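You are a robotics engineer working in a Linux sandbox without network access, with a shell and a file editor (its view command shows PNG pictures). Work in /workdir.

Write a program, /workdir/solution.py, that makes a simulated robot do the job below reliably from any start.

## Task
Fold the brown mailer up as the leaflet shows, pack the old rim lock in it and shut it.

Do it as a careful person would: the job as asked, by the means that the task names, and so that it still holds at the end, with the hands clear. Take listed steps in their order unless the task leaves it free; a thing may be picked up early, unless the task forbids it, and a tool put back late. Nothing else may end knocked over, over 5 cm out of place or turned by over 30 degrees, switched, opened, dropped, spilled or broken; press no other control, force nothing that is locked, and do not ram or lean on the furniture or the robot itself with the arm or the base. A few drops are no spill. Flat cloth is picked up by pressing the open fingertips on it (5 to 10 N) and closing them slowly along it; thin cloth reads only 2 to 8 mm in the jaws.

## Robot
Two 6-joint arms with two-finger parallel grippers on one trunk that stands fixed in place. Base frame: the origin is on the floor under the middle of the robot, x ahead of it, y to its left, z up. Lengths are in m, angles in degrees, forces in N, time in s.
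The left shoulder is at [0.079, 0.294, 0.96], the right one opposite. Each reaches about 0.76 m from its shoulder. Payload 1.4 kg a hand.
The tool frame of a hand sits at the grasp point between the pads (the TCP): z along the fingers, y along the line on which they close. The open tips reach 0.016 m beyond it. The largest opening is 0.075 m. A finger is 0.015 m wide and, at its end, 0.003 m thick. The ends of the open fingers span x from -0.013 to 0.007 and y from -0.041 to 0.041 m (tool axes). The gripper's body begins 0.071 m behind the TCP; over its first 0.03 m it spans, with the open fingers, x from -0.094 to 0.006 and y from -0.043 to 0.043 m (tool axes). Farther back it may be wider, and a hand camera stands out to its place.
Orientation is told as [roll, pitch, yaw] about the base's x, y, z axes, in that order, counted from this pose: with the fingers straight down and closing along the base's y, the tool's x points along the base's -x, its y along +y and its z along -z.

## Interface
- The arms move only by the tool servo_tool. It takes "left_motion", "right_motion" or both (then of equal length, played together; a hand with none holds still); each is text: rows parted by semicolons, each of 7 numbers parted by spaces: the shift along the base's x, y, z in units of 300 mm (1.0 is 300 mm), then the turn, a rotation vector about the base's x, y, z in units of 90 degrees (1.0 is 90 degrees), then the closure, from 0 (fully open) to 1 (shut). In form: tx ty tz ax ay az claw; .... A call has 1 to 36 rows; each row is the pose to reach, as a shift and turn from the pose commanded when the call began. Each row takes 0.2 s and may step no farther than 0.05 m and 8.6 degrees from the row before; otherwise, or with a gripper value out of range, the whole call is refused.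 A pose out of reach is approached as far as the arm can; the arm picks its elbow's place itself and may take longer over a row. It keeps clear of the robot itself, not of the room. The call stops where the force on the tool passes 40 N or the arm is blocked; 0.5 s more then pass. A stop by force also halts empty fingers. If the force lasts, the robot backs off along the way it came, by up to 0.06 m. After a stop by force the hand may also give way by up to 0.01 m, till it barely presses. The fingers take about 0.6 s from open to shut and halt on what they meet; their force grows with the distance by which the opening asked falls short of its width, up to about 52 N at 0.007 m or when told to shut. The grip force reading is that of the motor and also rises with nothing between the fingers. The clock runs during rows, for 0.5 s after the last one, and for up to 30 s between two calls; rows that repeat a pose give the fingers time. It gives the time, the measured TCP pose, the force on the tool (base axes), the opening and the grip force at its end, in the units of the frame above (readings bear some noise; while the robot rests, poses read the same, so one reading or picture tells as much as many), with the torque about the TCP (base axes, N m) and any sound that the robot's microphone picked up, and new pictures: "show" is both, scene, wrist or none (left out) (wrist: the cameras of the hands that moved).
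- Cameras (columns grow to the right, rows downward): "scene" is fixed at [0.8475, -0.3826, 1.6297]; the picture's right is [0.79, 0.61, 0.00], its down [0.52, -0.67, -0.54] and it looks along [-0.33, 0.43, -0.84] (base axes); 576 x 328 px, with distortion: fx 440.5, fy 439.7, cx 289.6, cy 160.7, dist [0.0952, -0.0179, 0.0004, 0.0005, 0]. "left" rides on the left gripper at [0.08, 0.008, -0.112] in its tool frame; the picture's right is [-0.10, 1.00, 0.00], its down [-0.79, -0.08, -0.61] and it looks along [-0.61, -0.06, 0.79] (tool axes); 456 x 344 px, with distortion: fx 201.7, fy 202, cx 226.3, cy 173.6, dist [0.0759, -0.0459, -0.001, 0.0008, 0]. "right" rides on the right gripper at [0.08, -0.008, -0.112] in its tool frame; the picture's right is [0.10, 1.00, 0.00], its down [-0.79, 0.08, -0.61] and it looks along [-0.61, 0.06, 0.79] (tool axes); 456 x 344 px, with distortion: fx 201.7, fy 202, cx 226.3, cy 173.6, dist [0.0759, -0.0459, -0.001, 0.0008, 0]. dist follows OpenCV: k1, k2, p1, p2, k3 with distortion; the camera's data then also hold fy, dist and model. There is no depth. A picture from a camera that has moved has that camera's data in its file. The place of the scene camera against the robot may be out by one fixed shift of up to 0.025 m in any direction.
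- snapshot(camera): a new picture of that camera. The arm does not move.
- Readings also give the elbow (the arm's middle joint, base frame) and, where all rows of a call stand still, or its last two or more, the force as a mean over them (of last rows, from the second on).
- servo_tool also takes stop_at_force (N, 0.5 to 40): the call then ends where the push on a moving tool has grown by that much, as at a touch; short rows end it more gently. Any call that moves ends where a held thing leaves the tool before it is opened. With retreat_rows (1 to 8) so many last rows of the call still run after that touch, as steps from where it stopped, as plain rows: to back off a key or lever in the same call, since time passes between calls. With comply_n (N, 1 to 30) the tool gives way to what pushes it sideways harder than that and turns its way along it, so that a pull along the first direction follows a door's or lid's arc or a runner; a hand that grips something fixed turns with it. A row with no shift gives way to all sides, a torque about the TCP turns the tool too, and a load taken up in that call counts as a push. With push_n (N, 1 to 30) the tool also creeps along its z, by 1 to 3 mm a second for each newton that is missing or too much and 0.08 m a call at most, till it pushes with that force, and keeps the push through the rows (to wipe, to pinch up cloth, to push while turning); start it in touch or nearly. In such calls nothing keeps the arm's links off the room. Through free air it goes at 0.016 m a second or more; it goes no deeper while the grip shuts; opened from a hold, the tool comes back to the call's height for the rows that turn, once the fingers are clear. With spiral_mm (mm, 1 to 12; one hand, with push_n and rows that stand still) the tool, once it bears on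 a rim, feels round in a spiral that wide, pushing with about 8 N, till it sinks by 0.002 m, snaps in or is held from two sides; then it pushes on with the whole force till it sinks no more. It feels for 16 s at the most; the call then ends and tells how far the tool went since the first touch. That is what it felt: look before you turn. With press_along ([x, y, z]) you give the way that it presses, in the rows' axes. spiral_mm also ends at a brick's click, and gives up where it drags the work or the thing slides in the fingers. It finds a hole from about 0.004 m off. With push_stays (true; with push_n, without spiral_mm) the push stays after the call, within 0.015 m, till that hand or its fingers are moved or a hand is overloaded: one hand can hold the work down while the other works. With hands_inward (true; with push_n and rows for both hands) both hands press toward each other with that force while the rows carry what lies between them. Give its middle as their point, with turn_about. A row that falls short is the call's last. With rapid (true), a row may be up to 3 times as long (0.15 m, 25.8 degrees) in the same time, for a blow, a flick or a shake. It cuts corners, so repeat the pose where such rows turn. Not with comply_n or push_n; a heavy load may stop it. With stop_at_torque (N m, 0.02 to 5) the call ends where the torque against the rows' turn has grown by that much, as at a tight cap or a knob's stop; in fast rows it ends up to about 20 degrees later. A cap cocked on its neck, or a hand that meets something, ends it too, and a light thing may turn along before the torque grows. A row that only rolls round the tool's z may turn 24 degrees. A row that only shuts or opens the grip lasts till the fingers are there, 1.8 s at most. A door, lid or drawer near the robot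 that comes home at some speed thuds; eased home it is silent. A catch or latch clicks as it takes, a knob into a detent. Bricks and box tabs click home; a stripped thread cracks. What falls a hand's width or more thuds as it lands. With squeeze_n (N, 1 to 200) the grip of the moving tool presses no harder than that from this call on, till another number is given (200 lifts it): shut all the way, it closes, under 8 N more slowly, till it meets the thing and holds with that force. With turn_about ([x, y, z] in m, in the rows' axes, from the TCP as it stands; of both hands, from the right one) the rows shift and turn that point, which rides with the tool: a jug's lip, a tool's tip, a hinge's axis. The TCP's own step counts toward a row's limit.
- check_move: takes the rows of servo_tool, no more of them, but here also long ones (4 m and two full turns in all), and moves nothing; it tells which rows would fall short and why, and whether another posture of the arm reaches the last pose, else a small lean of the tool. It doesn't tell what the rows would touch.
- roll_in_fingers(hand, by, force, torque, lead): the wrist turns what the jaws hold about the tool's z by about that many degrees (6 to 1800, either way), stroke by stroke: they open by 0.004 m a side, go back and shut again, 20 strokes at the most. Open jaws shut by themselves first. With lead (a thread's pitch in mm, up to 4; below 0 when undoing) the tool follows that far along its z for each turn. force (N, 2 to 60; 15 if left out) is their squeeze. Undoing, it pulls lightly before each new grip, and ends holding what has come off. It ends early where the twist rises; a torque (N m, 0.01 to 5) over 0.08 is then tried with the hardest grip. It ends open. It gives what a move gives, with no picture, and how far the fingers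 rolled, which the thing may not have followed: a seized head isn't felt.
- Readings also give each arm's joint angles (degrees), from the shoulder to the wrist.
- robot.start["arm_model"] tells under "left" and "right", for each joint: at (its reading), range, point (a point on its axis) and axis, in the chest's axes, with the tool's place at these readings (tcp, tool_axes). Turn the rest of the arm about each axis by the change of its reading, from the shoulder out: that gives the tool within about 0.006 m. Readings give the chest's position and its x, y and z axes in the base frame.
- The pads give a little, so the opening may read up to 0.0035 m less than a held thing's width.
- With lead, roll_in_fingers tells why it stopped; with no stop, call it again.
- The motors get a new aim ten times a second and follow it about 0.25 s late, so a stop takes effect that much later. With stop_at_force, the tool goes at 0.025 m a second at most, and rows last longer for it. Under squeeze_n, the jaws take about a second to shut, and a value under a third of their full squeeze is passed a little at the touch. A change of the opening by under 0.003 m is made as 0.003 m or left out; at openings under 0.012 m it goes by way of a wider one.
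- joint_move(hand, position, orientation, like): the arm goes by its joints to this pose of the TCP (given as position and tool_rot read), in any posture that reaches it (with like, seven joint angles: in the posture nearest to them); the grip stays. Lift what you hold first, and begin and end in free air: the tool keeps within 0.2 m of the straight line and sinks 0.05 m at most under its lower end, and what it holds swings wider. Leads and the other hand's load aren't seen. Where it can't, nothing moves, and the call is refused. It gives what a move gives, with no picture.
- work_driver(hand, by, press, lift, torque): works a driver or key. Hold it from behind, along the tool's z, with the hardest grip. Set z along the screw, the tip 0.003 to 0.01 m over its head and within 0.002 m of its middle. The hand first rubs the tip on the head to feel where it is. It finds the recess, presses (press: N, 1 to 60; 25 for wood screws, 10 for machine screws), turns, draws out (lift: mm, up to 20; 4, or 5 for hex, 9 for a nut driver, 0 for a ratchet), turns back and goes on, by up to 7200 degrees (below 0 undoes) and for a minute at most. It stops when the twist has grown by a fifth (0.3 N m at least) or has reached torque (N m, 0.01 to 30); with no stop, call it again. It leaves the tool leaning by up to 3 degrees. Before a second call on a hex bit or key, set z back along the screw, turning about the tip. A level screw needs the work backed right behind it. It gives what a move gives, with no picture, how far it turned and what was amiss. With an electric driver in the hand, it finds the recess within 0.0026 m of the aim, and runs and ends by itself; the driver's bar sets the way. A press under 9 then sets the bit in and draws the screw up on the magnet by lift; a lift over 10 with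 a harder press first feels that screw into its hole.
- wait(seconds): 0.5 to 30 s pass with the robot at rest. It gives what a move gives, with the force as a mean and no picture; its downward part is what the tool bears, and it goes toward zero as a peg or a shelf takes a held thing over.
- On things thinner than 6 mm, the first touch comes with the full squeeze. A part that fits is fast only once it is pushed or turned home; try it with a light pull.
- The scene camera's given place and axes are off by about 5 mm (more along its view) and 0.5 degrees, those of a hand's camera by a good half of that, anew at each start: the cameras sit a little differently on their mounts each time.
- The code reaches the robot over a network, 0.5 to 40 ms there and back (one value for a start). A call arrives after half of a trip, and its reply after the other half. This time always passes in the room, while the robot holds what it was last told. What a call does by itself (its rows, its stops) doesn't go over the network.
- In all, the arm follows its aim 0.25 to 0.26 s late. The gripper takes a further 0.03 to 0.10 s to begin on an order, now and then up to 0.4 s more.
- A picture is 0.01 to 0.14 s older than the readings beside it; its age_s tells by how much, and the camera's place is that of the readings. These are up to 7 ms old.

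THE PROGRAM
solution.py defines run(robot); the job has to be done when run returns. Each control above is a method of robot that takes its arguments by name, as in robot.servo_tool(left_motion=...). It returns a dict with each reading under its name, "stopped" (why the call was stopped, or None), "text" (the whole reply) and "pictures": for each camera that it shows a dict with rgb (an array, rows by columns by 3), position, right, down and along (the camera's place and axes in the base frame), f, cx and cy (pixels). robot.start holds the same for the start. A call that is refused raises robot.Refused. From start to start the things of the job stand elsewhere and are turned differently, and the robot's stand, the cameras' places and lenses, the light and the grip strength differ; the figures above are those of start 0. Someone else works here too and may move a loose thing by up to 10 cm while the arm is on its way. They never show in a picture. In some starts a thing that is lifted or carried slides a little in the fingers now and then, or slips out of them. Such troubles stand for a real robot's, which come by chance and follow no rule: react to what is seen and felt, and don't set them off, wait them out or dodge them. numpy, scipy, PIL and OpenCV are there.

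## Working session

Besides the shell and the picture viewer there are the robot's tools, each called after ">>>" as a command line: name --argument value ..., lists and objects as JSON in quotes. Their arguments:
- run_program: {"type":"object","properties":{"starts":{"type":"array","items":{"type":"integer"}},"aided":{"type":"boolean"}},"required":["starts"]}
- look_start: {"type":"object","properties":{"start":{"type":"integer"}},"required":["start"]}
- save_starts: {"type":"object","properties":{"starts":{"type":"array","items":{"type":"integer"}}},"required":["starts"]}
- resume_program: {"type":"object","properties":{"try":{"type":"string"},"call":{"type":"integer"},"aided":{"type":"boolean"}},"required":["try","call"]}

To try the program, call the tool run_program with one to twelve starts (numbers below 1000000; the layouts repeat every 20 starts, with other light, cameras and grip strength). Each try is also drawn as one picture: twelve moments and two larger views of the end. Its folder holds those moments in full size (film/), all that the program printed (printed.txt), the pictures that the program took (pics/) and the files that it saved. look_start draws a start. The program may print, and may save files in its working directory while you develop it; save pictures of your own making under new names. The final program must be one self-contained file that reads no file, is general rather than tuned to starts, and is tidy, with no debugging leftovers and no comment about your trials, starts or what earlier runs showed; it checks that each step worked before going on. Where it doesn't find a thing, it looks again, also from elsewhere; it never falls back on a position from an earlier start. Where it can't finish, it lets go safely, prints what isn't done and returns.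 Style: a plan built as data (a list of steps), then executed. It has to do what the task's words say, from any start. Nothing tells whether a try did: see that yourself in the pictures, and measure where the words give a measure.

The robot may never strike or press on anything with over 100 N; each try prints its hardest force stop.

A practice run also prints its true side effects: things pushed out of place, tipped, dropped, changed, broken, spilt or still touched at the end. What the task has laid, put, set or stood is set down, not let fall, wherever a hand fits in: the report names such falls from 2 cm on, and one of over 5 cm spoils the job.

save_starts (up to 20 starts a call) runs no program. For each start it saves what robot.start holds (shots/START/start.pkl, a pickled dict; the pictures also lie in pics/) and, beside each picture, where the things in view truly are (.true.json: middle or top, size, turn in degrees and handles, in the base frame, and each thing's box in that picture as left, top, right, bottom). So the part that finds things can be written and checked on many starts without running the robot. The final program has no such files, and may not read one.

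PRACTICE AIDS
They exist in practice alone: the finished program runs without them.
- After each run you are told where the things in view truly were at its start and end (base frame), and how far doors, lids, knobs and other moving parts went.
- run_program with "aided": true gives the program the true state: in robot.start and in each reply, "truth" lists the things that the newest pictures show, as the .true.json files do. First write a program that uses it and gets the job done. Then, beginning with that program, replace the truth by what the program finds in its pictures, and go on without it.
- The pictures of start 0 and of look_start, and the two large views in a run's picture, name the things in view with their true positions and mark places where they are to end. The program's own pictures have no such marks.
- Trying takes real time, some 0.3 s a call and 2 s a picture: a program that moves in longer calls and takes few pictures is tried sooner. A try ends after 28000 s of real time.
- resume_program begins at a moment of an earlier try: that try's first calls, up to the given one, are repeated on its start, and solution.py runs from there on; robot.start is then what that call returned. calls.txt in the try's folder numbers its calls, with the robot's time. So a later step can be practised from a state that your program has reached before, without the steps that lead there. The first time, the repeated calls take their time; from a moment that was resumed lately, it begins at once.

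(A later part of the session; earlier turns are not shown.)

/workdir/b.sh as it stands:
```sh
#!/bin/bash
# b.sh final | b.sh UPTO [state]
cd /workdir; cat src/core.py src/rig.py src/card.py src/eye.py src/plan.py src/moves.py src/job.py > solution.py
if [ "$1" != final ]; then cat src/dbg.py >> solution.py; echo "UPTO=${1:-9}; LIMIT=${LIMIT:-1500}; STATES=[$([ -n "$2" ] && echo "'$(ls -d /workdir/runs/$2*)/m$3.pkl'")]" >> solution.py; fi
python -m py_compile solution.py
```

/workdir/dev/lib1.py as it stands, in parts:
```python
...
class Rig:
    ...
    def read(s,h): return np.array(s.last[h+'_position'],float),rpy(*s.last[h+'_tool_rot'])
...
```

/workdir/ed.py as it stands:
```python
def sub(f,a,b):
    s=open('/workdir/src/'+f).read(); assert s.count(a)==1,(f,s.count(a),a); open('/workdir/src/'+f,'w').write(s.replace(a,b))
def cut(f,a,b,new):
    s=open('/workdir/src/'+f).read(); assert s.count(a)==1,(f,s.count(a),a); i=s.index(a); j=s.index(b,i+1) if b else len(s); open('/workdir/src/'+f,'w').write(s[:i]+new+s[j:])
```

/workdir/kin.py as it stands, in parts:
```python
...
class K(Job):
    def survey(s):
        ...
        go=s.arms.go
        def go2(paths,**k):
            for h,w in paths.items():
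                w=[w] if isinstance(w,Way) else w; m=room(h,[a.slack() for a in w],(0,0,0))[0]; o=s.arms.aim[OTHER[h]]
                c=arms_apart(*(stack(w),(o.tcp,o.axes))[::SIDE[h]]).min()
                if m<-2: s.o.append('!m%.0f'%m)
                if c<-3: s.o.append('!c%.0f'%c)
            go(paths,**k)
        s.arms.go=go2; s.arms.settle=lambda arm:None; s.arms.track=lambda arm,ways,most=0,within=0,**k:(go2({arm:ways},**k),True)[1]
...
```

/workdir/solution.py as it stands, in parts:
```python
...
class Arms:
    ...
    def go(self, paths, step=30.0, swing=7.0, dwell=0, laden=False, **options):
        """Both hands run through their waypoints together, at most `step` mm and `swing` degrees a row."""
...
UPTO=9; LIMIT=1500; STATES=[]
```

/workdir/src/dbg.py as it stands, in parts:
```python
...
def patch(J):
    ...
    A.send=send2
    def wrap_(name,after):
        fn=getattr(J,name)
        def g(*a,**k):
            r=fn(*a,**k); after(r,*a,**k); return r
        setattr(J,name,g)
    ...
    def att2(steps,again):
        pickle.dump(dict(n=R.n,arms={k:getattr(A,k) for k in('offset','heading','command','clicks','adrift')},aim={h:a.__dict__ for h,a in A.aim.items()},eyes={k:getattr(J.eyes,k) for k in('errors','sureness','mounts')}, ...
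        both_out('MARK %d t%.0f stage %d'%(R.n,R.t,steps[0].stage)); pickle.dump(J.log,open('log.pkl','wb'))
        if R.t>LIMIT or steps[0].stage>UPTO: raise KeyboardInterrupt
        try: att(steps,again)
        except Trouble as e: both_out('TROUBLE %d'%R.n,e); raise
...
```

```bash
cd /workdir; for s in 3 9 0 2; do echo "== $s"; cut -c1-200 runs/065_start$s/out.txt | grep -v '^ \[\['; done
```

```text
== 3
   lock 0 True cov0.54 (3 -3 1)
   lock 20 True cov0.68 (-1 -2 1)
survey t55 [0.71  0.705 0.123] [  0.63   0.32 -42.45] 
MARK 20 t55 stage 1
   lock 23 True cov0.47 (-3 1 1)
 carried left(-120 0 3)+right(120 0 3) 2 to(382 -10 -38) miss(0 -1 -2)
   lock 49 True cov0.47 (-1 3 1)
 carried left(-120 0 3)+right(120 0 3) 4 to(358 -49 -54) miss(11 7 2)
   lock 77 True cov0.46 (-1 3 -1)
 carried left(-120 0 3)+right(120 0 3) 4 to(343 -105 -45) miss(3 0 3)
 > break the back crease: right m25 opt 3/21
MARK 125 t220 stage 2
 > raise the front wall: right m22 opt 3/21
MARK 151 t258 stage 3
 > raise the back wall: left m25 opt 1/2
    164 stopped in row 36 (left hand): the arm was blocked (hand on something outside); the commanded pose is now the measured one
TROUBLE 164 stopped in row 36 (left hand): the arm was blocked (hand on something outside); the commanded pose is now the measured one
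MARK 174 t305 stage 3
   look 177 err(-2 -1 0) cov0.99 ba 82/91 li -6/-18 lbe -0/-38
MARK 177 t305 stage 4
   lock 180 True cov0.47 (-2 -2 1)
   look 185 err(-1 -2 0) cov1.00 lbe -1/-38
 carried right(-25 -50 15) 14 to(433 24 -94) miss(4 -8 -2)
 > fold the left front ear in: left m25 opt 1/4
MARK 224 t395 stage 4
 > fold the right back ear in: right m25 opt 5/0
MARK 251 t443 stage 4
 > fold the right front ear in: right m18 opt 6/9
MARK 278 t485 stage 4
   lock 281 True cov0.47 (0 1 1)
 carried left(25 -50 15) 2 to(439 13 -83) miss(12 -2 1)
 > fold the left back ear in: left m24 opt 5/4
MARK 323 t557 stage 5
 > roll the right side wall over: right m25 opt 0/10
MARK 353 t610 stage 5
 > roll the right side wall over: right m25 opt 0/10
    378 stopped in row 5 (right hand): the held thing left the tool; the commanded pose is now the measured one
Traceback (most recent call last):
  File "solution.py", line 1825, in run
    J.work_off(PLAN)
    ~~~~~~~~~~^^^^^^
  File "solution.py", line 1675, in work_off
    self.attempt(steps, tries[steps[0].stage, len(steps)] > 1)
    ~~~~~~~~~~~~^^^^^^^^^^^^^^^^^^^^^^^^^^^^^^^^^^^^^^^^^^^^^^
  File "solution.py", line 1809, in att2
    try: att(steps,again)
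         ~~~^^^^^^^^^^^^^
  File "solution.py", line 1689, in attempt
    step.play(self, step, arm, work, hold)
    ~~~~~~~~~^^^^^^^^^^^^^^^^^^^^^^^^^^^^^
  File "solution.py", line 1583, in roll
    self.finish(step, arm, hold, watch=self.arms.clicks == clicks)
    ~~~~~~~~~~~^^^^^^^^^^^^^^^^^^^^^^^^^^^^^^^^^^^^^^^^^^^^^^^^^^^
  File "solution.py", line 1559, in finish
    self.release({OTHER[arm]: hold})
    ~~~~~~~~~~~~^^^^^^^^^^^^^^^^^^^^
  File "solution.py", line 1440, in release
    self.perch(arm)
    ~~~~~~~~~~^^^^^
  File "solution.py", line 1395, in perch
    self.travel(arm, way.holding(*forward(arm, q[score.argmax()])[:2]) if len(q) else way)
    ~~~~~~~~~~~^^^^^^^^^^^^^^^^^^^^^^^^^^^^^^^^^^^^^^^^^^^^^^^^^^^^^^^^^^^^^^^^^^^^^^^^^^^
  File "solution.py", line 1383, in travel
    self.arms.settle(arm)
    ~~~~~~~~~~~~~~~~^^^^^
  File "solution.py", line 356, in settle
    self.adrift.remove(arm)
    ~~~~~~~~~~~~~~~~~~^^^^^
KeyError: 'left'

END t668 real964 ['roll the left side wall over', 'pack the lock']
== 9
   lock 0 True cov0.56 (15 -5 2)
   look 5 err(3 -16 -1) cov1.00 
   look 10 err(5 -12 -1) cov1.00 
   look 15 err(4 -9 0) cov1.00 
   look 20 err(4 -6 0) cov1.00 
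   lock 20 True cov0.58 (12 -5 -1)
survey t51 [-0.002  1.     0.116] [ 0.25  0.65 -0.71] 
MARK 20 t51 stage 1
   lock 23 True cov0.54 (8 -3 2)
   look 28 err(4 -5 0) cov1.00 
   look 41 err(5 -4 0) cov1.00 
 carried left(0 0 3) 3 to(354 268 46) miss(-11 2 -3)
   lock 44 True cov0.55 (11 -6 2)
   look 48 err(5 -4 1) cov1.00 
   look 54 err(5 -3 0) cov1.00 
    56 stopped in row 6 (right hand): the arm was blocked (hand on something outside); the commanded pose is now the measured one
TROUBLE 56 stopped in row 6 (right hand): the arm was blocked (hand on something outside); the commanded pose is now the measured one
Traceback (most recent call last):
  File "solution.py", line 1675, in work_off
    self.attempt(steps, tries[steps[0].stage, len(steps)] > 1)
    ~~~~~~~~~~~~^^^^^^^^^^^^^^^^^^^^^^^^^^^^^^^^^^^^^^^^^^^^^^
  File "solution.py", line 1809, in att2
    try: att(steps,again)
         ~~~^^^^^^^^^^^^^
  File "solution.py", line 1688, in attempt
    step, arm, work, hold = self.station(steps)
                            ~~~~~~~~~~~~^^^^^^^
  File "solution.py", line 1771, in g
    r=fn(*a,**k); after(r,*a,**k); return r
  File "solution.py", line 1504, in station
    self.carry(*self.trip(steps))
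    ~~~~~~~~~~^^^^^^^^^^^^^^^^^^^
  File "solution.py", line 1771, in g
    r=fn(*a,**k); after(r,*a,**k); return r
  File "solution.py", line 1458, in carry
    self.take(arm, option, [ways[arm].on(pose) for pose in route])
    ~~~~~~~~~^^^^^^^^^^^^^^^^^^^^^^^^^^^^^^^^^^^^^^^^^^^^^^^^^^^^^
  File "solution.py", line 1425, in take
    self.do({arm: [at, firm]}, step=8)
    ~~~~~~~^^^^^^^^^^^^^^^^^^^^^^^^^^^
  File "solution.py", line 1414, in do
    self.arms.go({arm: [way.on(self.frame[arm]) for way in ([ways] if isinstance(ways, Way) else ways)]
    ~~~~~~~~~~~~^^^^^^^^^^^^^^^^^^^^^^^^^^^^^^^^^^^^^^^^^^^^^^^^^^^^^^^^^^^^^^^^^^^^^^^^^^^^^^^^^^^^^^^
  File "solution.py", line 319, in go
    done = self.send({arm: some[:36] for arm, some in orders.items()}, laden, options)
  File "solution.py", line 1758, in send2
    try: return send(o,l,k)
                ~~~~^^^^^^^
  File "solution.py", line 402, in send
    raise Trouble(stop)
<run_path>.Trouble: stopped in row 6 (right hand): the arm was blocked (hand on something outside); the commanded pose is now the measured one

During handling of the above exception, another exception occurred:

Traceback (most recent call last):
  File "solution.py", line 1825, in run
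    J.work_off(PLAN)
    ~~~~~~~~~~^^^^^^
  File "solution.py", line 1678, in work_off
    self.let_go()
    ~~~~~~~~~~~^^
  File "solution.py", line 1485, in let_go
    self.perch(arm)
    ~~~~~~~~~~^^^^^
  File "solution.py", line 1395, in perch
    self.travel(arm, way.holding(*forward(arm, q[score.argmax()])[:2]) if len(q) else way)
    ~~~~~~~~~~~^^^^^^^^^^^^^^^^^^^^^^^^^^^^^^^^^^^^^^^^^^^^^^^^^^^^^^^^^^^^^^^^^^^^^^^^^^^
  File "solution.py", line 1383, in travel
    self.arms.settle(arm)
    ~~~~~~~~~~~~~~~~^^^^^
  File "solution.py", line 356, in settle
    self.adrift.remove(arm)
    ~~~~~~~~~~~~~~~~~~^^^^^
KeyError: 'left'

END t119 real147 ['break the back crease', 'raise the front wall']
== 0
   lock 0 True cov0.61 (10 4 1)
   look 15 err(5 1 0) cov1.00 
   look 20 err(5 1 0) cov1.00 
   lock 20 True cov0.65 (5 4 -1)
survey t55 [0.708 0.707 0.223] [  0.77   0.28 -29.87] 
MARK 20 t55 stage 1
   lock 23 True cov0.62 (5 4 -1)
   look 28 err(5 1 0) cov1.00 
 carried left(-120 0 3)+right(120 0 3) 4 to(429 -19 -38) miss(-4 7 1)
 > break the back crease: right m13 opt 23/21
   look 56 err(5 0 1) cov1.00 
MARK 71 t142 stage 2
 > raise the front wall: right m11 opt 23/21
   look 75 err(5 0 1) cov1.00 
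   look 97 err(5 0 1) cov1.00 fr 60/50
MARK 97 t181 stage 1
 > break the back crease: right m12 opt 23/21
   look 101 err(6 0 1) cov1.00 fr 60/50
   look 116 err(3 1 1) cov1.00 ba 3/12
MARK 116 t212 stage 1
   look 119 err(5 0 1) cov1.00 
MARK 119 t212 stage 3
 > raise the back wall: left m13 opt 19/0
   look 123 err(5 0 1) cov1.00 
   look 141 err(5 0 0) cov1.00 
MARK 141 t266 stage 4
   lock 144 True cov0.80 (5 3 -1)
   look 148 err(5 -1 0) cov1.00 
    149 left hand out of reach, approached as far as the arm can: row 3 (row 3: the arm would meet the other arm; short by 0.01 m and 0.0 
    150 left hand out of reach, approached as far as the arm can: row 1 (row 1: the arm would meet the other arm; short by 0.029 m and 0.0
TROUBLE 150 a pose was out of reach
MARK 156 t295 stage 4
   look 159 err(6 -1 0) cov1.00 
   lock 162 True cov0.61 (5 3 -1)
   look 166 err(6 -2 0) cov1.00 
   look 177 err(3 6 0) cov1.00 
 carried left(-25 -50 15) 5 to(479 -15 -81) miss(7 2 0)
 > fold the right front ear in: right m25 opt 0/0
   look 181 err(3 6 -1) cov1.00 tu 10/-1
   look 188 err(3 5 0) cov0.99 
MARK 205 t369 stage 4
 > fold the left front ear in: left m25 opt 0/4
   look 234 err(4 4 0) cov1.00 lfe 76/89
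MARK 234 t418 stage 4
 > fold the left back ear in: left m25 opt 3/4
   look 238 err(4 4 0) cov1.00 lfe 80/89
   look 245 err(4 4 0) cov1.00 lfe 80/89
   look 262 err(3 3 0) cov1.00 lbe 89/81
MARK 262 t464 stage 4
   lock 265 True cov0.74 (2 3 -3)
   look 269 err(3 4 0) cov1.00 lbe 89/81
 carried right(45 -50 15) 2 to(498 -8 -82) miss(17 6 1)
 > fold the right back ear in: right m15 opt 3/0
MARK 307 t537 stage 5
 > roll the left side wall over: left m25 opt 0/13
    325 heard: click
MARK 337 t591 stage 5
 > roll the right side wall over: right m25 opt 0/10
   look 348 err(3 3 1) cov1.00 lt 85/94
    355 heard: click
   look 367 err(4 4 0) cov0.99 lt 84/94
MARK 367 t641 stage 6
   lock 370 True cov0.72 (3 5 -1)
Traceback (most recent call last):
  File "solution.py", line 1825, in run
    J.work_off(PLAN)
    ~~~~~~~~~~^^^^^^
  File "solution.py", line 1675, in work_off
    self.attempt(steps, tries[steps[0].stage, len(steps)] > 1)
    ~~~~~~~~~~~~^^^^^^^^^^^^^^^^^^^^^^^^^^^^^^^^^^^^^^^^^^^^^^
  File "solution.py", line 1809, in att2
    try: att(steps,again)
         ~~~^^^^^^^^^^^^^
  File "solution.py", line 1686, in attempt
    self.fetch_lock(steps[0].hold)
    ~~~~~~~~~~~~~~~^^^^^^^^^^^^^^^
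  File "solution.py", line 1636, in fetch_lock
    self.reach_lock(arm, option.ways)
    ~~~~~~~~~~~~~~~^^^^^^^^^^^^^^^^^^
  File "solution.py", line 1616, in reach_lock
    self.travel(arm, lifted(ways[0], 30).on(before))
    ~~~~~~~~~~~^^^^^^^^^^^^^^^^^^^^^^^^^^^^^^^^^^^^^
  File "solution.py", line 1383, in travel
    self.arms.settle(arm)
    ~~~~~~~~~~~~~~~~^^^^^
  File "solution.py", line 356, in settle
    self.adrift.remove(arm)
    ~~~~~~~~~~~~~~~~~~^^^^^
KeyError: 'left'

END t649 real937 ['pack the lock', 'fold the left wing in']
== 2
   lock 0 True cov0.59 (8 -3 -2)
   lock 20 True cov0.59 (2 2 0)
survey t56 [-0.005  1.     0.121] [ 0.26  0.65 -4.69] 
MARK 20 t56 stage 1
   lock 23 True cov0.58 (-1 4 0)
 carried left(0 160 3)+right(120 0 3) 7 to(308 186 -5) miss(-25 22 -4)
   lock 54 True cov0.59 (-1 1 0)
 carried left(0 0 3) 2 to(308 185 -9) miss(-1 -3 0)
 > break the back crease: right m23 opt 0/3
   look 82 err(0 2 1) cov1.00 rfe -8/0
MARK 91 t179 stage 2
 > raise the front wall: right m23 opt 0/3
   look 101 err(0 1 1) cov1.00 rfe -9/0
   look 117 err(1 1 1) cov1.00 fr 61/34 rfe -11/0
MARK 117 t217 stage 1
 > break the back crease: right m23 opt 0/3
   look 121 err(2 1 1) cov1.00 fr 59/34
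   look 127 err(0 0 1) cov1.00 fr 61/34 rfe -11/0
   look 136 err(1 2 1) cov1.00 fr 59/34
MARK 136 t248 stage 3
 > raise the back wall: left m25 opt 6/2
   look 140 err(1 2 1) cov1.00 fr 58/34 rfe -10/0
   look 146 err(1 1 0) cov1.00 fr 57/34 rfe -12/0
   look 158 err(-1 1 1) cov0.99 fr 54/34 ba 95/31 li 7/86 tu 4/-52 lbe -21/0 rfe -13/0 rbe -49/0 rw -13/-1
MARK 158 t299 stage 4
   lock 161 True cov0.58 (-1 1 3)
   look 166 err(0 -1 2) cov0.99 fr 46/34 ba 81/31 li 6/86 tu 10/-52 lfe -10/0 rfe -13/0 rbe -50/0 rw -13/-1
TROUBLE 168 the fingers missed the card
MARK 173 t327 stage 4
   look 176 err(-1 2 0) cov0.99 fr 36/26 ba 80/31 li 5/85 tu 12/-52 lbe -16/0 lo 9/1 rbe -42/0
   lock 179 True cov0.59 (-1 3 0)
   look 183 err(-2 3 0) cov0.97 ba 79/31 li 7/85 tu 13/-52 lbe -26/0 lo 10/1 lt -9/-0 li -9/-0 rbe -38/0
   look 189 err(1 0 1) cov0.99 ba 76/31 li 14/85 tu 10/-52 lbe -20/0 lo 14/1 lt -9/-0 rfe -12/0 rbe -47/0
   look 205 err(0 1 0) cov0.98 ba 72/31 li 18/84 tu 6/-51 lbe -15/0 lw 7/-1 rbe -45/0
 carried left(0 160 3)+right(0 0 3) 3 to(329 203 -22) miss(-2 6 14)
   lock 208 True cov0.57 (12 -1 0)
   look 213 err(0 2 0) cov0.99 ba 71/31 li 21/84 tu 6/-51 lbe -18/0 lw 10/-1 rbe -44/0
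   look 219 err(3 2 0) cov1.00 ba 73/31 li 19/84 tu 6/-51 lw 10/-1 rbe -47/0
   look 235 err(-1 3 0) cov0.95 ba 66/31 li 27/84 tu 9/-51 lw 13/-1 rbe -37/0
 carried left(0 160 3)+right(120 0 3) 2 to(327 227 -28) miss(-11 -25 16)
   lock 238 True cov0.58 (-2 3 0)
   look 243 err(3 1 0) cov0.96 ba 63/31 li 29/84 tu 9/-51 lw 13/-1 rbe -35/0
   look 256 err(1 0 0) cov0.96 ba 55/10 li 30/83 tu 9/-46 lbe -10/0 lw 13/-1 rbe -45/-0
 carried left(0 0 3) 1 to(341 205 -12) miss(7 43 -8)
   lock 259 True cov0.62 (0 3 -1)
   look 263 err(-1 -1 0) cov0.98 ba 42/10 li 36/83 tu 13/-46 lbe -11/0
   look 269 err(-2 3 0) cov0.98 lbe -11/0 rbe -47/-0
   look 284 err(1 1 1) cov0.97 ba 26/8 li 49/79 tu -0/-46 lbe -11/0 lw 7/-1 rbe -47/-0 rw 10/-1
 carried left(-120 0 3)+right(120 0 3) 2 to(351 248 -41) miss(5 10 5)
   lock 287 True cov0.60 (7 2 -3)
   look 292 err(0 1 1) cov0.99 tu -11/-46 rbe -48/-0
   look 298 err(-1 3 1) cov1.00 tu -11/-51 rbe -50/-0
    300 stopped in row 6 (right hand): the arm was blocked (hand on something outside); the commanded pose is now the measured one
TROUBLE 300 stopped in row 6 (right hand): the arm was blocked (hand on something outside); the commanded pose is now the measured one
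Traceback (most recent call last):
  File "solution.py", line 1675, in work_off
    self.attempt(steps, tries[steps[0].stage, len(steps)] > 1)
    ~~~~~~~~~~~~^^^^^^^^^^^^^^^^^^^^^^^^^^^^^^^^^^^^^^^^^^^^^^
  File "solution.py", line 1809, in att2
    try: att(steps,again)
         ~~~^^^^^^^^^^^^^
  File "solution.py", line 1688, in attempt
    step, arm, work, hold = self.station(steps)
                            ~~~~~~~~~~~~^^^^^^^
  File "solution.py", line 1771, in g
    r=fn(*a,**k); after(r,*a,**k); return r
  File "solution.py", line 1504, in station
    self.carry(*self.trip(steps))
    ~~~~~~~~~~^^^^^^^^^^^^^^^^^^^
  File "solution.py", line 1771, in g
    r=fn(*a,**k); after(r,*a,**k); return r
  File "solution.py", line 1458, in carry
    self.take(arm, option, [ways[arm].on(pose) for pose in route])
    ~~~~~~~~~^^^^^^^^^^^^^^^^^^^^^^^^^^^^^^^^^^^^^^^^^^^^^^^^^^^^^
  File "solution.py", line 1425, in take
    self.do({arm: [at, firm]}, step=8)
    ~~~~~~~^^^^^^^^^^^^^^^^^^^^^^^^^^^
  File "solution.py", line 1414, in do
    self.arms.go({arm: [way.on(self.frame[arm]) for way in ([ways] if isinstance(ways, Way) else ways)]
    ~~~~~~~~~~~~^^^^^^^^^^^^^^^^^^^^^^^^^^^^^^^^^^^^^^^^^^^^^^^^^^^^^^^^^^^^^^^^^^^^^^^^^^^^^^^^^^^^^^^
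  File "solution.py", line 319, in go
    done = self.send({arm: some[:36] for arm, some in orders.items()}, laden, options)
  File "solution.py", line 1758, in send2
    try: return send(o,l,k)
                ~~~~^^^^^^^
  File "solution.py", line 402, in send
    raise Trouble(stop)
<run_path>.Trouble: stopped in row 6 (right hand): the arm was blocked (hand on something outside); the commanded pose is now the measured one

During handling of the above exception, another exception occurred:

Traceback (most recent call last):
  File "solution.py", line 1825, in run
    J.work_off(PLAN)
    ~~~~~~~~~~^^^^^^
  File "solution.py", line 1678, in work_off
    self.let_go()
    ~~~~~~~~~~~^^
  File "solution.py", line 1485, in let_go
    self.perch(arm)
    ~~~~~~~~~~^^^^^
  File "solution.py", line 1395, in perch
    self.travel(arm, way.holding(*forward(arm, q[score.argmax()])[:2]) if len(q) else way)
    ~~~~~~~~~~~^^^^^^^^^^^^^^^^^^^^^^^^^^^^^^^^^^^^^^^^^^^^^^^^^^^^^^^^^^^^^^^^^^^^^^^^^^^
  File "solution.py", line 1383, in travel
    self.arms.settle(arm)
    ~~~~~~~~~~~~~~~~^^^^^
  File "solution.py", line 356, in settle
    self.adrift.remove(arm)
    ~~~~~~~~~~~~~~~~~~^^^^^
KeyError: 'left'

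END t513 real619 ['raise the front wall', 'raise the back wall']
```

```bash
cd /workdir && sed -i 's/self.adrift.remove(arm)/self.adrift.discard(arm)/' src/rig.py; grep -n -A12 '^  5[0-9] ' runs/065_start9/trace.txt | head -30 | cut -c1-220; echo; sed -n '/^  15[5-9] /,/^  170 /p' runs/065_start3/trace.txt | cut -c1-220; grep -E '^(56|55) ' runs/065_start9/calls.txt | cut -c1-900
```

```text
38:  50 t101 box(343 270 43) |l(4 157 4) e(1 1 1) w0 
39:  51 t104 box(343 270 43) |r(3 -5 92) e(-2 -1 -1) w0 
40-   look 54 err(5 -3 0) cov1.00 
41:  55 t107 box(343 270 43) |r(5 -2 15) e(0 1 0) w0 
42:  56 t109 box(343 271 43) |r(7 -2 8) e(3 2 5) w0 
43-    56 stopped in row 6 (right hand): the arm was blocked (hand on something outside); the commanded pose is now the measured one
44-TROUBLE 56 stopped in row 6 (right hand): the arm was blocked (hand on something outside); the commanded pose is now the measured one
45:  57 t110 box(343 271 43) |l(-15 158 19) e(-16 2 13) w0 
46:  58 t111 box(343 271 43) |l(-15 158 19) e(-16 2 12) w0 
47:  59 t112 box(343 271 43) |l(0 157 113) e(-9 1 18) w0 
48-  60 t113 box(343 271 43) |r(7 -4 5) e(1 -2 -1) w0 
49-  61 t114 box(343 271 43) |r(7 -4 6) e(1 -1 -1) w0 
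50-  62 t116 box(343 270 43) |r(-14 -22 78) e(-5 -5 -10) w0 
51-  63 t119 box(343 270 43) |l(-8 125 160) e(-7 1 17) w75 
52-Traceback (most recent call last):
53-  File "solution.py", line 1675, in work_off
54-    self.attempt(steps, tries[steps[0].stage, len(steps)] > 1)
55-    ~~~~~~~~~~~~^^^^^^^^^^^^^^^^^^^^^^^^^^^^^^^^^^^^^^^^^^^^^^
56-  File "solution.py", line 1809, in att2
57-    try: att(steps,again)
58-         ~~~^^^^^^^^^^^^^
59-  File "solution.py", line 1688, in attempt

  156 t266 box(355 -104 -37) |r(27 -20 14) e(-1 -1 -1) w0 
  157 t268 box(355 -104 -37) |r(28 -23 -1) e(-1 -4 -4) w0 fr=56
  158 t271 box(355 -104 -37) |l(29 267 112) e(2 3 2) w0 
   look 161 err(-2 -2 0) cov1.00 
  162 t274 box(355 -104 -37) |l(27 257 16) e(0 -1 1) w0 
  163 t282 box(355 -104 -37) |l(25 12 30) e(-3 -121 -180) w0 |r(27 -21 0) e(-2 -3 -3) w0 ba=141 li=-14 lbe=-12 rbe=-12 rw=-2
  164 t291 box(355 -107 -37) |l(30 9 31) e(4 -126 -179) w0 |r(23 -18 4) e(-4 -2 1) w0 ba=149 li=-27 lbe=-46 rbe=-46
    164 stopped in row 36 (left hand): the arm was blocked (hand on something outside); the commanded pose is now the measured one
TROUBLE 164 stopped in row 36 (left hand): the arm was blocked (hand on something outside); the commanded pose is now the measured one
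  165 t291 box(355 -107 -37) |l(30 9 32) e(0 1 2) w0 li=-25 lbe=-43 rbe=-43
  166 t292 box(355 -107 -37) |l(30 9 32) e(0 1 1) w0 
  167 t294 box(351 -107 -35) |l(5 29 91) e(-13 0 -17) w0 ba=114 li=-18 lbe=-38 rbe=-38
  168 t295 box(351 -107 -35) |r(26 -17 3) e(0 0 0) w0 
  169 t295 box(351 -107 -35) |r(26 -17 3) e(0 0 0) w0 
  170 t297 box(340 -123 -36) |r(34 -15 84) e(0 -1 -3) w0 ba=101
55 106.7 s servo_tool
56 109.1 s servo_tool
```

```bash
cd /workdir && sed -n '/^MARK 91/,/^MARK 173/p' runs/065_start2/trace.txt | cut -c1-220
```

```text
MARK 91 t179 stage 2
 > raise the front wall: right m23 opt 0/3
  92 t185 box(307 182 -9) |l(29 17 91) e(-2 -1 -2) w0 
   look 95 err(1 1 1) cov1.00 
  96 t188 box(307 182 -9) |l(30 17 14) e(-1 -1 -1) w0 
  97 t190 box(307 182 -9) |l(28 19 2) e(-3 1 -1) w0 
  98 t193 box(307 182 -9) |r(42 -111 48) e(0 -2 -2) w0 
   look 101 err(0 1 1) cov1.00 rfe -9/0
  102 t196 box(307 182 -9) |r(42 -111 -20) e(0 -1 -2) w0 
  103 t199 box(307 182 -9) |r(39 -60 21) e(-2 -14 -15) w0 |l(29 18 3) e(-2 0 0) w0 fr=58
  104 t200 box(307 182 -9) |r(37 -55 14) e(-3 -18 -21) w0 |l(29 18 3) e(-2 0 0) w0 fr=61
  105 t200 box(307 182 -9) |r(38 -55 15) e(-3 -18 -20) w0 
  106 t201 box(307 182 -9) |r(37 -54 15) e(-3 -17 -20) w0 
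  107 t202 box(307 182 -9) |r(38 -53 16) e(-3 -16 -19) w0 
  108 t203 box(307 182 -9) |r(38 -53 16) e(-3 -16 -19) w0 
  109 t205 box(307 182 -9) |r(38 -53 16) e(-3 -16 -19) w0 
  110 t208 box(307 182 -9) |r(41 -100 68) e(-1 -2 -2) w0 |l(29 19 3) e(-2 1 0) w0 fr=34
  111 t211 box(307 182 -9) |r(-64 -56 125) e(1 -1 0) w75 
  112 t213 box(307 182 -9) |l(30 17 6) e(1 -2 3) w0 
  113 t214 box(307 182 -9) |l(30 16 93) e(-1 -1 0) w0 tilt=4
  114 t217 box(307 182 -9) |l(-38 120 153) e(0 -1 1) w75 tilt=0
   look 117 err(1 1 1) cov1.00 fr 61/34 rfe -11/0
MARK 117 t217 stage 1
 > break the back crease: right m23 opt 0/3
  118 t223 box(307 182 -9) |l(28 65 92) e(-2 0 -1) w0 
   look 121 err(2 1 1) cov1.00 fr 59/34
  122 t226 box(307 182 -9) |l(31 65 15) e(0 -1 0) w0 
  123 t227 box(308 182 -9) |l(29 66 4) e(-1 0 1) w0 tilt=8
  124 t230 box(308 182 -9) |r(43 -111 48) e(0 -2 -2) w0 
   look 127 err(0 0 1) cov1.00 fr 61/34 rfe -11/0
  128 t233 box(308 182 -9) |r(45 -113 -19) e(3 -2 -1) w0 
  129 t239 box(308 182 -9) |r(40 -112 48) e(-1 -2 -2) w0 |l(29 65 4) e(-1 0 1) w0 ro=2
  130 t242 box(308 182 -9) |r(-88 -68 200) e(1 1 -2) w75 
  131 t243 box(308 182 -9) |l(29 64 6) e(0 -1 2) w0 
  132 t244 box(307 181 -9) |l(29 66 94) e(-1 -1 1) w0 tilt=1
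  133 t248 box(307 181 -9) |l(-42 153 129) e(1 0 -1) w75 
   look 136 err(1 2 1) cov1.00 fr 59/34
MARK 136 t248 stage 3
 > raise the back wall: left m25 opt 6/2
  137 t253 box(307 181 -9) |r(31 -19 93) e(-1 -3 0) w0 
   look 140 err(1 2 1) cov1.00 fr 58/34 rfe -10/0
  141 t256 box(307 181 -9) |r(32 -18 16) e(1 -3 1) w0 
  142 t258 box(307 182 -8) |r(31 -24 -1) e(0 -7 -4) w0 
  143 t261 box(307 182 -8) |l(32 269 109) e(1 4 -1) w0 
   look 146 err(1 1 0) cov1.00 fr 57/34 rfe -12/0
  147 t264 box(307 182 -8) |l(30 260 15) e(-2 -1 0) w0 
  148 t272 box(308 181 -9) |l(24 7 24) e(-4 -130 -186) w0 |r(28 -21 0) e(-3 -5 -3) w0 ba=56 li=139 tu=-74 lw=-6
  149 t280 box(308 182 -9) |l(21 0 14) e(-7 -136 -196) w0 |r(28 -22 0) e(-3 -5 -3) w0 ba=64 tu=-89 lw=-10 rw=-4
  150 t287 box(308 182 -9) |l(28 56 60) e(0 -80 -150) w0 |r(28 -23 -1) e(-3 -6 -4) w0 ba=31 li=113 tu=-52 lw=-1 rw=-1
  151 t290 box(308 182 -9) |l(28 135 212) e(0 -1 2) w0 |r(28 -23 -1) e(-3 -6 -4) w0 li=86
  152 t294 box(308 182 -9) |l(-68 101 246) e(-1 0 1) w75 
  153 t295 box(308 182 -9) |r(29 -21 4) e(1 2 5) w0 
  154 t296 box(308 182 -9) |r(30 -18 89) e(0 -2 -4) w0 
  155 t299 box(308 182 -9) |r(-32 -105 233) e(-2 0 -2) w75 
   look 158 err(-1 1 1) cov0.99 fr 54/34 ba 95/31 li 7/86 tu 4/-52 lbe -21/0 rfe -13/0 rbe -49/0 rw -13/-1
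MARK 158 t299 stage 4
   lock 161 True cov0.58 (-1 1 3)
  162 t308 box(308 182 -9) |r(-50 -153 293) e(0 -1 -1) w75 
  163 t312 box(308 182 -9) |l(23 -47 87) e(-2 2 -3) w75 
   look 166 err(0 -1 2) cov0.99 fr 46/34 ba 81/31 li 6/86 tu 10/-52 lfe -10/0 rfe -13/0 rbe -50/0 rw -13/-1
  167 t315 box(307 185 -7) |l(25 -54 17) e(-1 -1 2) w75 fr=26 tilt=13
  168 t318 box(307 187 -7) |l(25 -56 16) e(-1 -1 1) w0 tilt=0
TROUBLE 168 the fingers missed the card
  169 t318 box(307 187 -7) |l(22 -55 15) e(-3 1 -1) w0 
  170 t319 box(307 187 -7) |l(22 -55 15) e(-3 1 -2) w0 
  171 t321 box(307 187 -7) |l(20 -55 108) e(0 1 3) w0 
  172 t324 box(307 187 -7) |l(-74 23 261) e(-1 -1 2) w75 
  173 t327 box(307 187 -7) |r(-54 -149 292) e(-2 -1 -2) w75 
MARK 173 t327 stage 4
```

View /workdir/runs/065_start2/film.png

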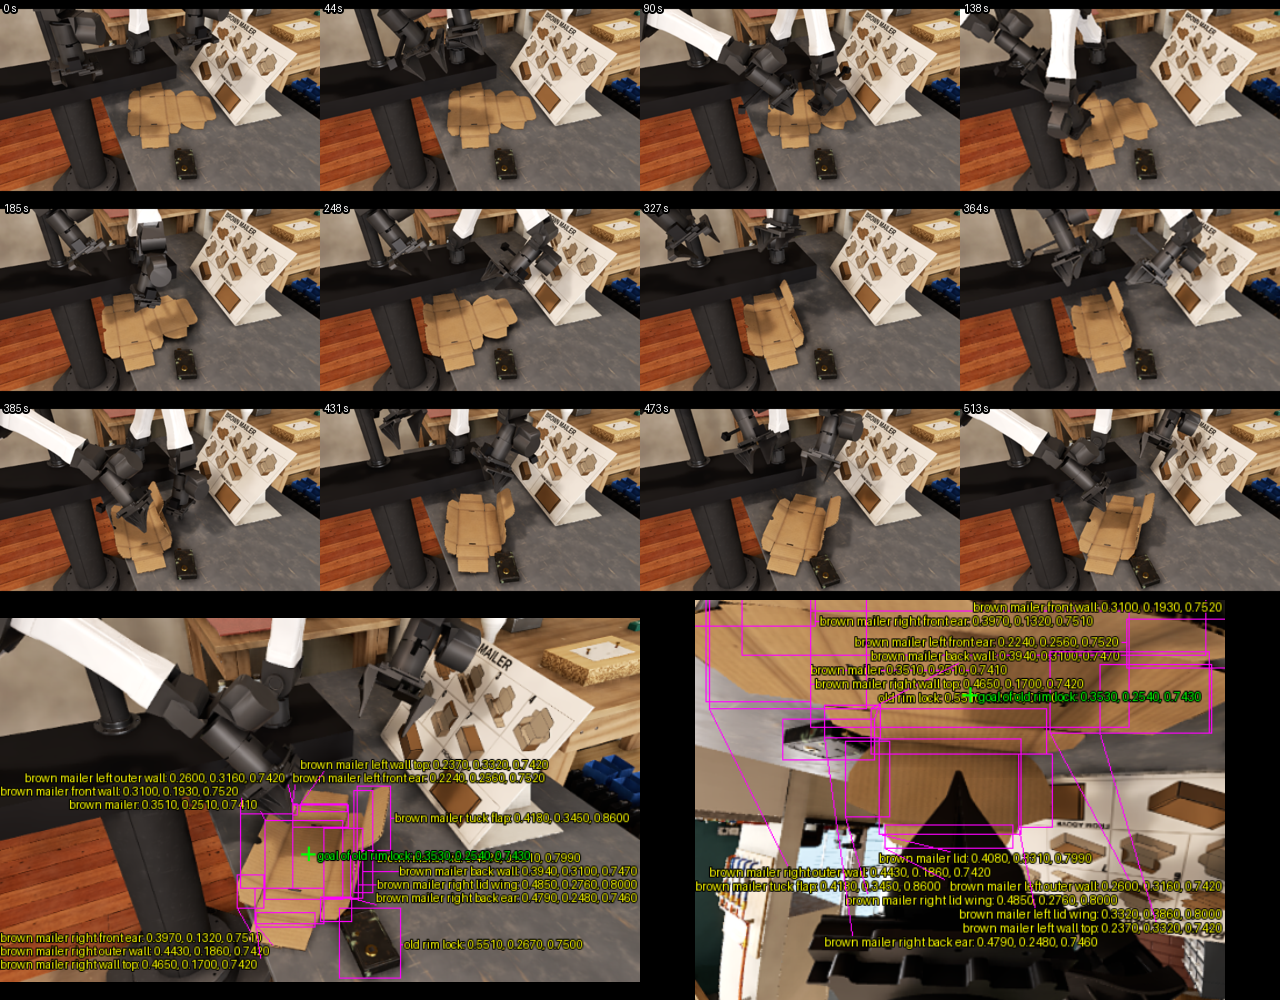

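```bash
cd /workdir && sed -n '/^ > break the back/,/^MARK 91/p' runs/065_start2/trace.txt | head -20| cut -c1-220; for s in 3 0; do echo == $s; sed -n '/^ > break the back/,/^ > raise the back/p' runs/065_start$s/trace.txt | grep -E 'fr=|ba=|tilt|>' | cut -c1-200; done; ls; ls dev
```

```text
 > break the back crease: right m23 opt 0/3
  73 t152 box(307 182 -9) |l(28 65 90) e(-2 0 -3) w0 
   look 76 err(1 1 1) cov1.00 
  77 t155 box(307 182 -9) |l(31 67 13) e(0 1 -2) w0 
  78 t156 box(307 182 -9) |l(29 67 4) e(-2 2 1) w0 
  79 t162 box(307 182 -9) |r(43 -109 50) e(0 0 0) w0 
   look 82 err(0 2 1) cov1.00 rfe -8/0
  83 t165 box(307 182 -9) |r(42 -109 -18) e(0 0 0) w0 
  84 t171 box(308 182 -9) |r(40 -110 49) e(0 -1 -1) w0 |l(27 67 4) e(-2 1 1) w0 ba=8 tilt=9
  85 t174 box(308 182 -9) |r(-89 -69 199) e(1 1 2) w75 
  86 t175 box(308 182 -9) |l(28 65 6) e(0 -1 2) w0 
  87 t176 box(307 182 -9) |l(31 63 94) e(0 -2 1) w0 tilt=0
  88 t179 box(307 182 -9) |l(-84 106 221) e(-1 1 0) w75 
   look 91 err(1 1 1) cov1.00 
MARK 91 t179 stage 2
 > break the back crease: right m23 opt 0/3
  118 t223 box(307 182 -9) |l(28 65 92) e(-2 0 -1) w0 
   look 121 err(2 1 1) cov1.00 fr 59/34
  122 t226 box(307 182 -9) |l(31 65 15) e(0 -1 0) w0 
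  123 t227 box(308 182 -9) |l(29 66 4) e(-1 0 1) w0 tilt=8
== 3
 > break the back crease: right m25 opt 3/21
  118 t211 box(352 -104 -40) |r(31 -118 51) e(0 1 1) w0 |l(-35 62 3) e(-1 3 0) w0 ba=12 tilt=12
  121 t217 box(351 -106 -40) |l(-37 60 95) e(-3 -1 2) w0 tilt=0
 > raise the front wall: right m22 opt 3/21
  137 t240 box(355 -104 -37) |r(34 -58 32) e(0 -3 -4) w0 |l(-34 13 1) e(-1 1 -2) w0 fr=83
  138 t240 box(355 -104 -37) |r(34 -50 32) e(0 -4 -3) w0 |l(-34 14 1) e(-1 1 -2) w0 fr=98
  140 t242 box(355 -104 -37) |r(35 -46 31) e(1 0 -4) w0 fr=105
  142 t243 box(355 -104 -37) |r(35 -44 34) e(1 2 -1) w0 fr=107
  144 t249 box(355 -104 -37) |r(29 -109 69) e(-3 -1 -1) w0 |l(-35 15 1) e(-1 2 -2) w0 fr=60
 > raise the back wall: left m25 opt 1/2
== 0
 > break the back crease: right m13 opt 23/21
  64 t133 box(425 -11 -37) |r(-35 -111 49) e(-1 1 -1) w0 |l(-27 63 4) e(-1 0 1) w0 ba=8 tilt=8
  67 t138 box(425 -11 -37) |l(-27 65 91) e(-2 2 -2) w0 tilt=0
 > raise the front wall: right m11 opt 23/21
  83 t162 box(425 -11 -37) |r(-38 -59 25) e(-3 -12 -12) w0 |l(-29 13 3) e(-4 -3 0) w0 fr=71
  84 t163 box(425 -11 -37) |r(-39 -56 20) e(-3 -18 -15) w0 |l(-29 13 3) e(-4 -3 0) w0 fr=76
  86 t165 box(425 -11 -37) |r(-39 -54 21) e(-3 -16 -14) w0 fr=79
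  87 t165 box(425 -11 -37) |r(-39 -51 21) e(-3 -13 -13) w0 fr=88
  88 t166 box(425 -11 -37) |r(-39 -50 22) e(-3 -12 -13) w0 fr=91
  90 t172 box(425 -11 -37) |r(-35 -102 68) e(0 -2 -2) w0 |l(-29 14 3) e(-4 -2 0) w0 fr=50
  94 t181 box(425 -11 -37) |l(-106 104 209) e(-2 -1 0) w75 tilt=4
 > break the back crease: right m12 opt 23/21
  103 t191 box(425 -11 -37) |l(-26 64 4) e(-1 1 1) w0 tilt=9
  109 t203 box(426 -10 -37) |r(-36 -112 50) e(0 -1 0) w0 |l(-26 62 4) e(-1 0 1) w0 ba=12 lo=2 tilt=12
 > raise the back wall: left m13 opt 19/0
__pycache__
avg.npy
b.sh
cal3.pkl
dev
e1.py
ed.py
fb.py
feas.py
film.py
fitb.py
geo.py
k.py
k2.py
k3.py
kall.sh
kin.py
layouts.pkl
lib.py
mk.sh
mock.py
off.py
old
pics
poses.pkl
runs
shots
show.py
solution.py
src
start0
t1.py
t10.py
t2.py
t3.py
t4.py
t5.py
t6.py
t7.py
t8.py
t9.py
u1.py
u2.py
u3.py
u4.py
u5.py
u6.py
u7.py
util.py
v
base.py
card.py
core.py
dbg.py
e1.py
e10.py
e11.py
e12.py
e13.py
e14.py
e15.py
e16.py
e17.py
e18.py
e19.py
e2.py
e20.py
e21.py
e22.py
e23.py
e24.py
e25.py
e26.py
e3.py
e4.py
e5.py
e6.py
e7.py
e8.py
e9.py
kin.py
lib0.py
lib1.py
moves.py
plan.py
rig.py
```

```bash
cd /workdir && python - <<'E'
from ed import *
sub('dbg.py','''    def wrap_(name,after):''','''    go=A.go
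    def go2(paths,**k):
        paths={h:[w] if isinstance(w,Way) else list(w) for h,w in paths.items()}
        if not FINE or len(paths)<2: return go(paths,**k)
        for i in range(max(map(len,paths.values()))): go({h:w[min(i,len(w)-1)] for h,w in paths.items()},**k)
    A.go=go2
    def wrap_(name,after):''')
sub('dbg.py','''        if R.t>LIMIT or steps[0].stage>UPTO: raise KeyboardInterrupt''','''        J.count=getattr(J,'count',0)+1
        if R.t>LIMIT or steps[0].stage>UPTO or J.count>COUNT: raise KeyboardInterrupt''')
s=open('b.sh').read().replace('LIMIT=${LIMIT:-1500};','LIMIT=${LIMIT:-1500}; FINE=${FINE:-0}; COUNT=${COUNT:-99};'); open('b.sh','w').write(s)
E
FINE=1 COUNT=1 ./b.sh 3 065_start2 136; tail -1 solution.py
```

```text
UPTO=3; LIMIT=1500; FINE=1; COUNT=1; STATES=['/workdir/runs/065_start2/m136.pkl']
```

>>> resume_program --try "065_start2" --call 136 --aided true

```text
start 2: the program ran to its end; ended at 304 s after 34 calls; force stops 0; side effects: none; picture: runs/066_start2/film.png
truly, at the start (base frame, m): brown mailer middle [0.259, 0.288, 0.741], turned -19.0 degrees; old rim lock middle [0.532, 0.282, 0.75], turned 160.0 degrees; brown mailer inside top [0.261, 0.291, 0.743], turned -19.0 degrees; brown mailer lid middle [0.308, 0.425, 0.741], turned to -0.0 degrees (shut 90.0, open 0.0); brown mailer back wall middle [0.284, 0.357, 0.741], turned to -0.0 degrees (shut 90.0, open 0.0); brown mailer left lid wing middle [0.219, 0.457, 0.741], turned to 0.0 degrees (shut 90.0, open 0.0); brown mailer left back ear middle [0.183, 0.391, 0.741], turned to 0.0 degrees (shut 90.0, open 0.0); brown mailer right front ear middle [0.335, 0.184, 0.741], turned to -0.0 degrees (shut 90.0, open 0.0); brown mailer tuck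 flap middle [0.331, 0.489, 0.741], turned to -0.0 degrees (shut 90.0, open 0.0); brown mailer front wall middle [0.235, 0.219, 0.741], turned to 0.0 degrees (shut 90.0, open 0.0); brown mailer right lid wing middle [0.397, 0.394, 0.741], turned to 0.0 degrees (shut 90.0, open 0.0); mailer leaflet middle [0.258, 0.642, 0.873], turned -6.0 degrees; brown mailer left outer wall middle [0.153, 0.325, 0.741], turned to -0.0 degrees (shut 90.0, open 0.0); brown mailer right back ear middle [0.383, 0.32, 0.741], turned to 0.0 degrees (shut 90.0, open 0.0); brown mailer left wall top middle [0.127, 0.334, 0.741], turned to -0.0 degrees (shut 90.0, open 0.0); brown mailer left inner wall middle [0.102, 0.343, 0.741], turned to 0.0 degrees (shut 90.0, open 0.0)
truly, at the end (base frame, m): brown mailer middle [0.307, 0.182, 0.741], turned -8.0 degrees; old rim lock middle [0.532, 0.282, 0.75], turned 160.0 degrees; brown mailer inside top [0.308, 0.186, 0.743], turned -8.0 degrees; brown mailer tuck flap middle [0.317, 0.242, 0.871], turned to -48.8 degrees (shut 90.0, open 0.0); brown mailer left lid wing middle [0.225, 0.267, 0.809], turned to -1.3 degrees (shut 90.0, open 0.0); brown mailer lid middle [0.318, 0.253, 0.808], turned to 85.5 degrees (shut 90.0, open 0.0); brown mailer front wall middle [0.297, 0.114, 0.755], turned to 33.8 degrees (shut 90.0, open 0.0); brown mailer left front ear middle [0.193, 0.13, 0.754], turned to 0.1 degrees (shut 90.0, open 0.0); brown mailer right lid wing middle [0.411, 0.239, 0.809], turned to -1.4 degrees (shut 90.0, open 0.0); brown mailer left back ear middle [0.213, 0.266, 0.752], turned to 0.1 degrees (shut 90.0, open 0.0); brown mailer back wall middle [0.318, 0.252, 0.753], turned to 29.0 degrees (shut 90.0, open 0.0); brown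 mailer right front ear middle [0.402, 0.099, 0.754], turned to 0.0 degrees (shut 90.0, open 0.0); brown mailer left outer wall middle [0.196, 0.199, 0.742], turned to 0.9 degrees (shut 90.0, open 0.0); brown mailer left wall top middle [0.169, 0.203, 0.742], turned to -0.0 degrees (shut 90.0, open 0.0); brown mailer left inner wall middle [0.143, 0.207, 0.743], turned to -0.0 degrees (shut 90.0, open 0.0); brown mailer right back ear middle [0.423, 0.235, 0.752], turned to 0.1 degrees (shut 90.0, open 0.0)
truly, parts that move: brown mailer lid turns from 90 (shut) to 0 (open) degrees: -0 at the start, -0 to 140.4 on the way, 85.5 at the end; brown mailer back wall turns from 90 (shut) to 0 (open) degrees: -0 at the start, -0.1 to 68.1 on the way, 29 at the end; brown mailer left lid wing turns from 90 (shut) to 0 (open) degrees: 0 at the start, -10.7 to 0.1 on the way, -1.3 at the end; brown mailer left back ear turns from 90 (shut) to 0 (open) degrees: 0 at the start, 0 to 0.1 on the way, 0.1 at the end; brown mailer right front ear turns from 90 (shut) to 0 (open) degrees: -0 at the start, -0 to -0 on the way, 0 at the end; brown mailer tuck flap turns from 90 (shut) to 0 (open) degrees: -0 at the start, -84.7 to 4.9 on the way, -48.8 at the end; brown mailer front wall turns from 90 (shut) to 0 (open) degrees: 0 at the start, 0 to 61.9 on the way, 33.8 at the end; brown mailer right lid wing turns from 90 (shut) to 0 (open) degrees: 0 at the start, -5.1 to 0.1 on the way, -1.4 at the end
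```

```bash
cd /workdir && cut -c1-200 runs/066_start2/trace.txt; ls runs/066_start2
```

```text
MARK 136 t248 stage 3
 > raise the back wall: left m25 opt 6/2
  137 t251 box(307 181 -9) |r(31 -18 93) e(0 -2 0) w0 fr=34 ba=9
   look 140 err(1 2 1) cov1.00 fr 58/34 rfe -9/0
  141 t254 box(307 181 -9) |r(32 -18 16) e(1 -3 1) w0 
  142 t256 box(307 182 -8) |r(32 -25 -1) e(0 -8 -4) w0 
  143 t259 box(307 182 -8) |l(31 269 110) e(0 3 0) w0 
   look 146 err(1 1 0) cov1.00 fr 58/34 rfe -12/0
  147 t262 box(307 182 -8) |l(29 260 15) e(-2 0 0) w0 
  148 t263 box(308 182 -9) |l(25 232 28) e(-2 12 1) w0 |r(31 -25 -1) e(0 -8 -4) w0 
  149 t265 box(308 182 -9) |l(25 216 74) e(-2 16 -1) w0 |r(30 -23 -1) e(-1 -7 -4) w0 ba=20 li=8
  150 t266 box(308 182 -9) |l(26 180 119) e(-1 13 2) w0 |r(29 -23 -1) e(-1 -7 -4) w0 ba=28 li=22 tu=5
  151 t267 box(308 182 -9) |l(28 129 146) e(0 2 1) w0 |r(29 -23 -1) e(-1 -6 -4) w0 ba=37 li=34
  152 t269 box(308 182 -9) |l(29 85 162) e(1 2 -1) w0 |r(29 -23 -1) e(-1 -7 -4) w0 ba=54
  153 t270 box(308 182 -9) |l(30 40 138) e(1 -3 6) w0 |r(29 -23 -1) e(-2 -6 -4) w0 ba=68 li=42 tu=2
  154 t271 box(308 182 -9) |l(29 19 83) e(0 -11 4) w0 |r(29 -23 -1) e(-2 -6 -4) w0 ba=58 li=90
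  155 t272 box(308 182 -9) |l(29 23 51) e(0 -9 9) w0 |r(29 -22 -1) e(-2 -6 -4) w0 ba=37 li=128 tu=-9
  156 t273 box(308 182 -9) |l(29 24 43) e(-1 -2 11) w0 |r(29 -22 -1) e(-2 -6 -4) w0 ba=32 li=137 tu=-15
  157 t281 box(308 182 -9) |l(21 1 16) e(-9 -15 -6) w0 |r(29 -22 0) e(-2 -5 -3) w0 ba=62 li=140 tu=-85 lw=-10 rw=-5
  158 t288 box(308 182 -9) |l(21 1 16) e(-9 -15 -6) w0 |r(29 -22 0) e(-2 -5 -3) w0 
  159 t290 box(308 182 -9) |l(25 24 44) e(-4 -6 5) w0 |r(29 -23 -1) e(-2 -6 -4) w0 ba=38 li=135 tu=-49 lw=-4 rw=-1
  160 t290 box(308 182 -9) |l(27 33 50) e(-2 -6 4) w0 |r(29 -23 -1) e(-2 -6 -4) w0 ba=35 li=130 lw=-1
  161 t292 box(308 182 -9) |l(29 68 65) e(1 -3 5) w0 |r(29 -23 -1) e(-2 -6 -4) w0 ba=29 li=101
  162 t293 box(308 182 -8) |l(29 114 113) e(-1 -2 3) w0 |r(29 -23 -1) e(-2 -6 -4) w0 li=86
  163 t295 box(308 182 -8) |l(28 135 210) e(-2 0 0) w0 |r(29 -23 -1) e(-2 -6 -4) w0 
  164 t298 box(308 182 -8) |l(-65 103 246) e(0 1 1) w75 
  165 t300 box(307 182 -8) |r(30 -21 4) e(0 2 5) w0 
  166 t301 box(307 182 -8) |r(32 -19 91) e(1 -2 -2) w0 
  167 t304 box(307 182 -8) |r(-32 -106 234) e(-1 -2 -1) w75 
   look 170 err(1 2 0) cov1.00 fr 55/34 ba 86/29 li -4/86 tu 16/-49 lfe -8/0 lbe -21/0 rfe -12/0 rbe -46/0
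MARK 170 t304 stage 4
END t304 real76 ['fold the left back ear in', 'fold the right back ear in']
calls.txt
film
film.png
log.pkl
looks
m136.pkl
m170.pkl
out.txt
pics
printed.txt
solution.py
trace.txt
```

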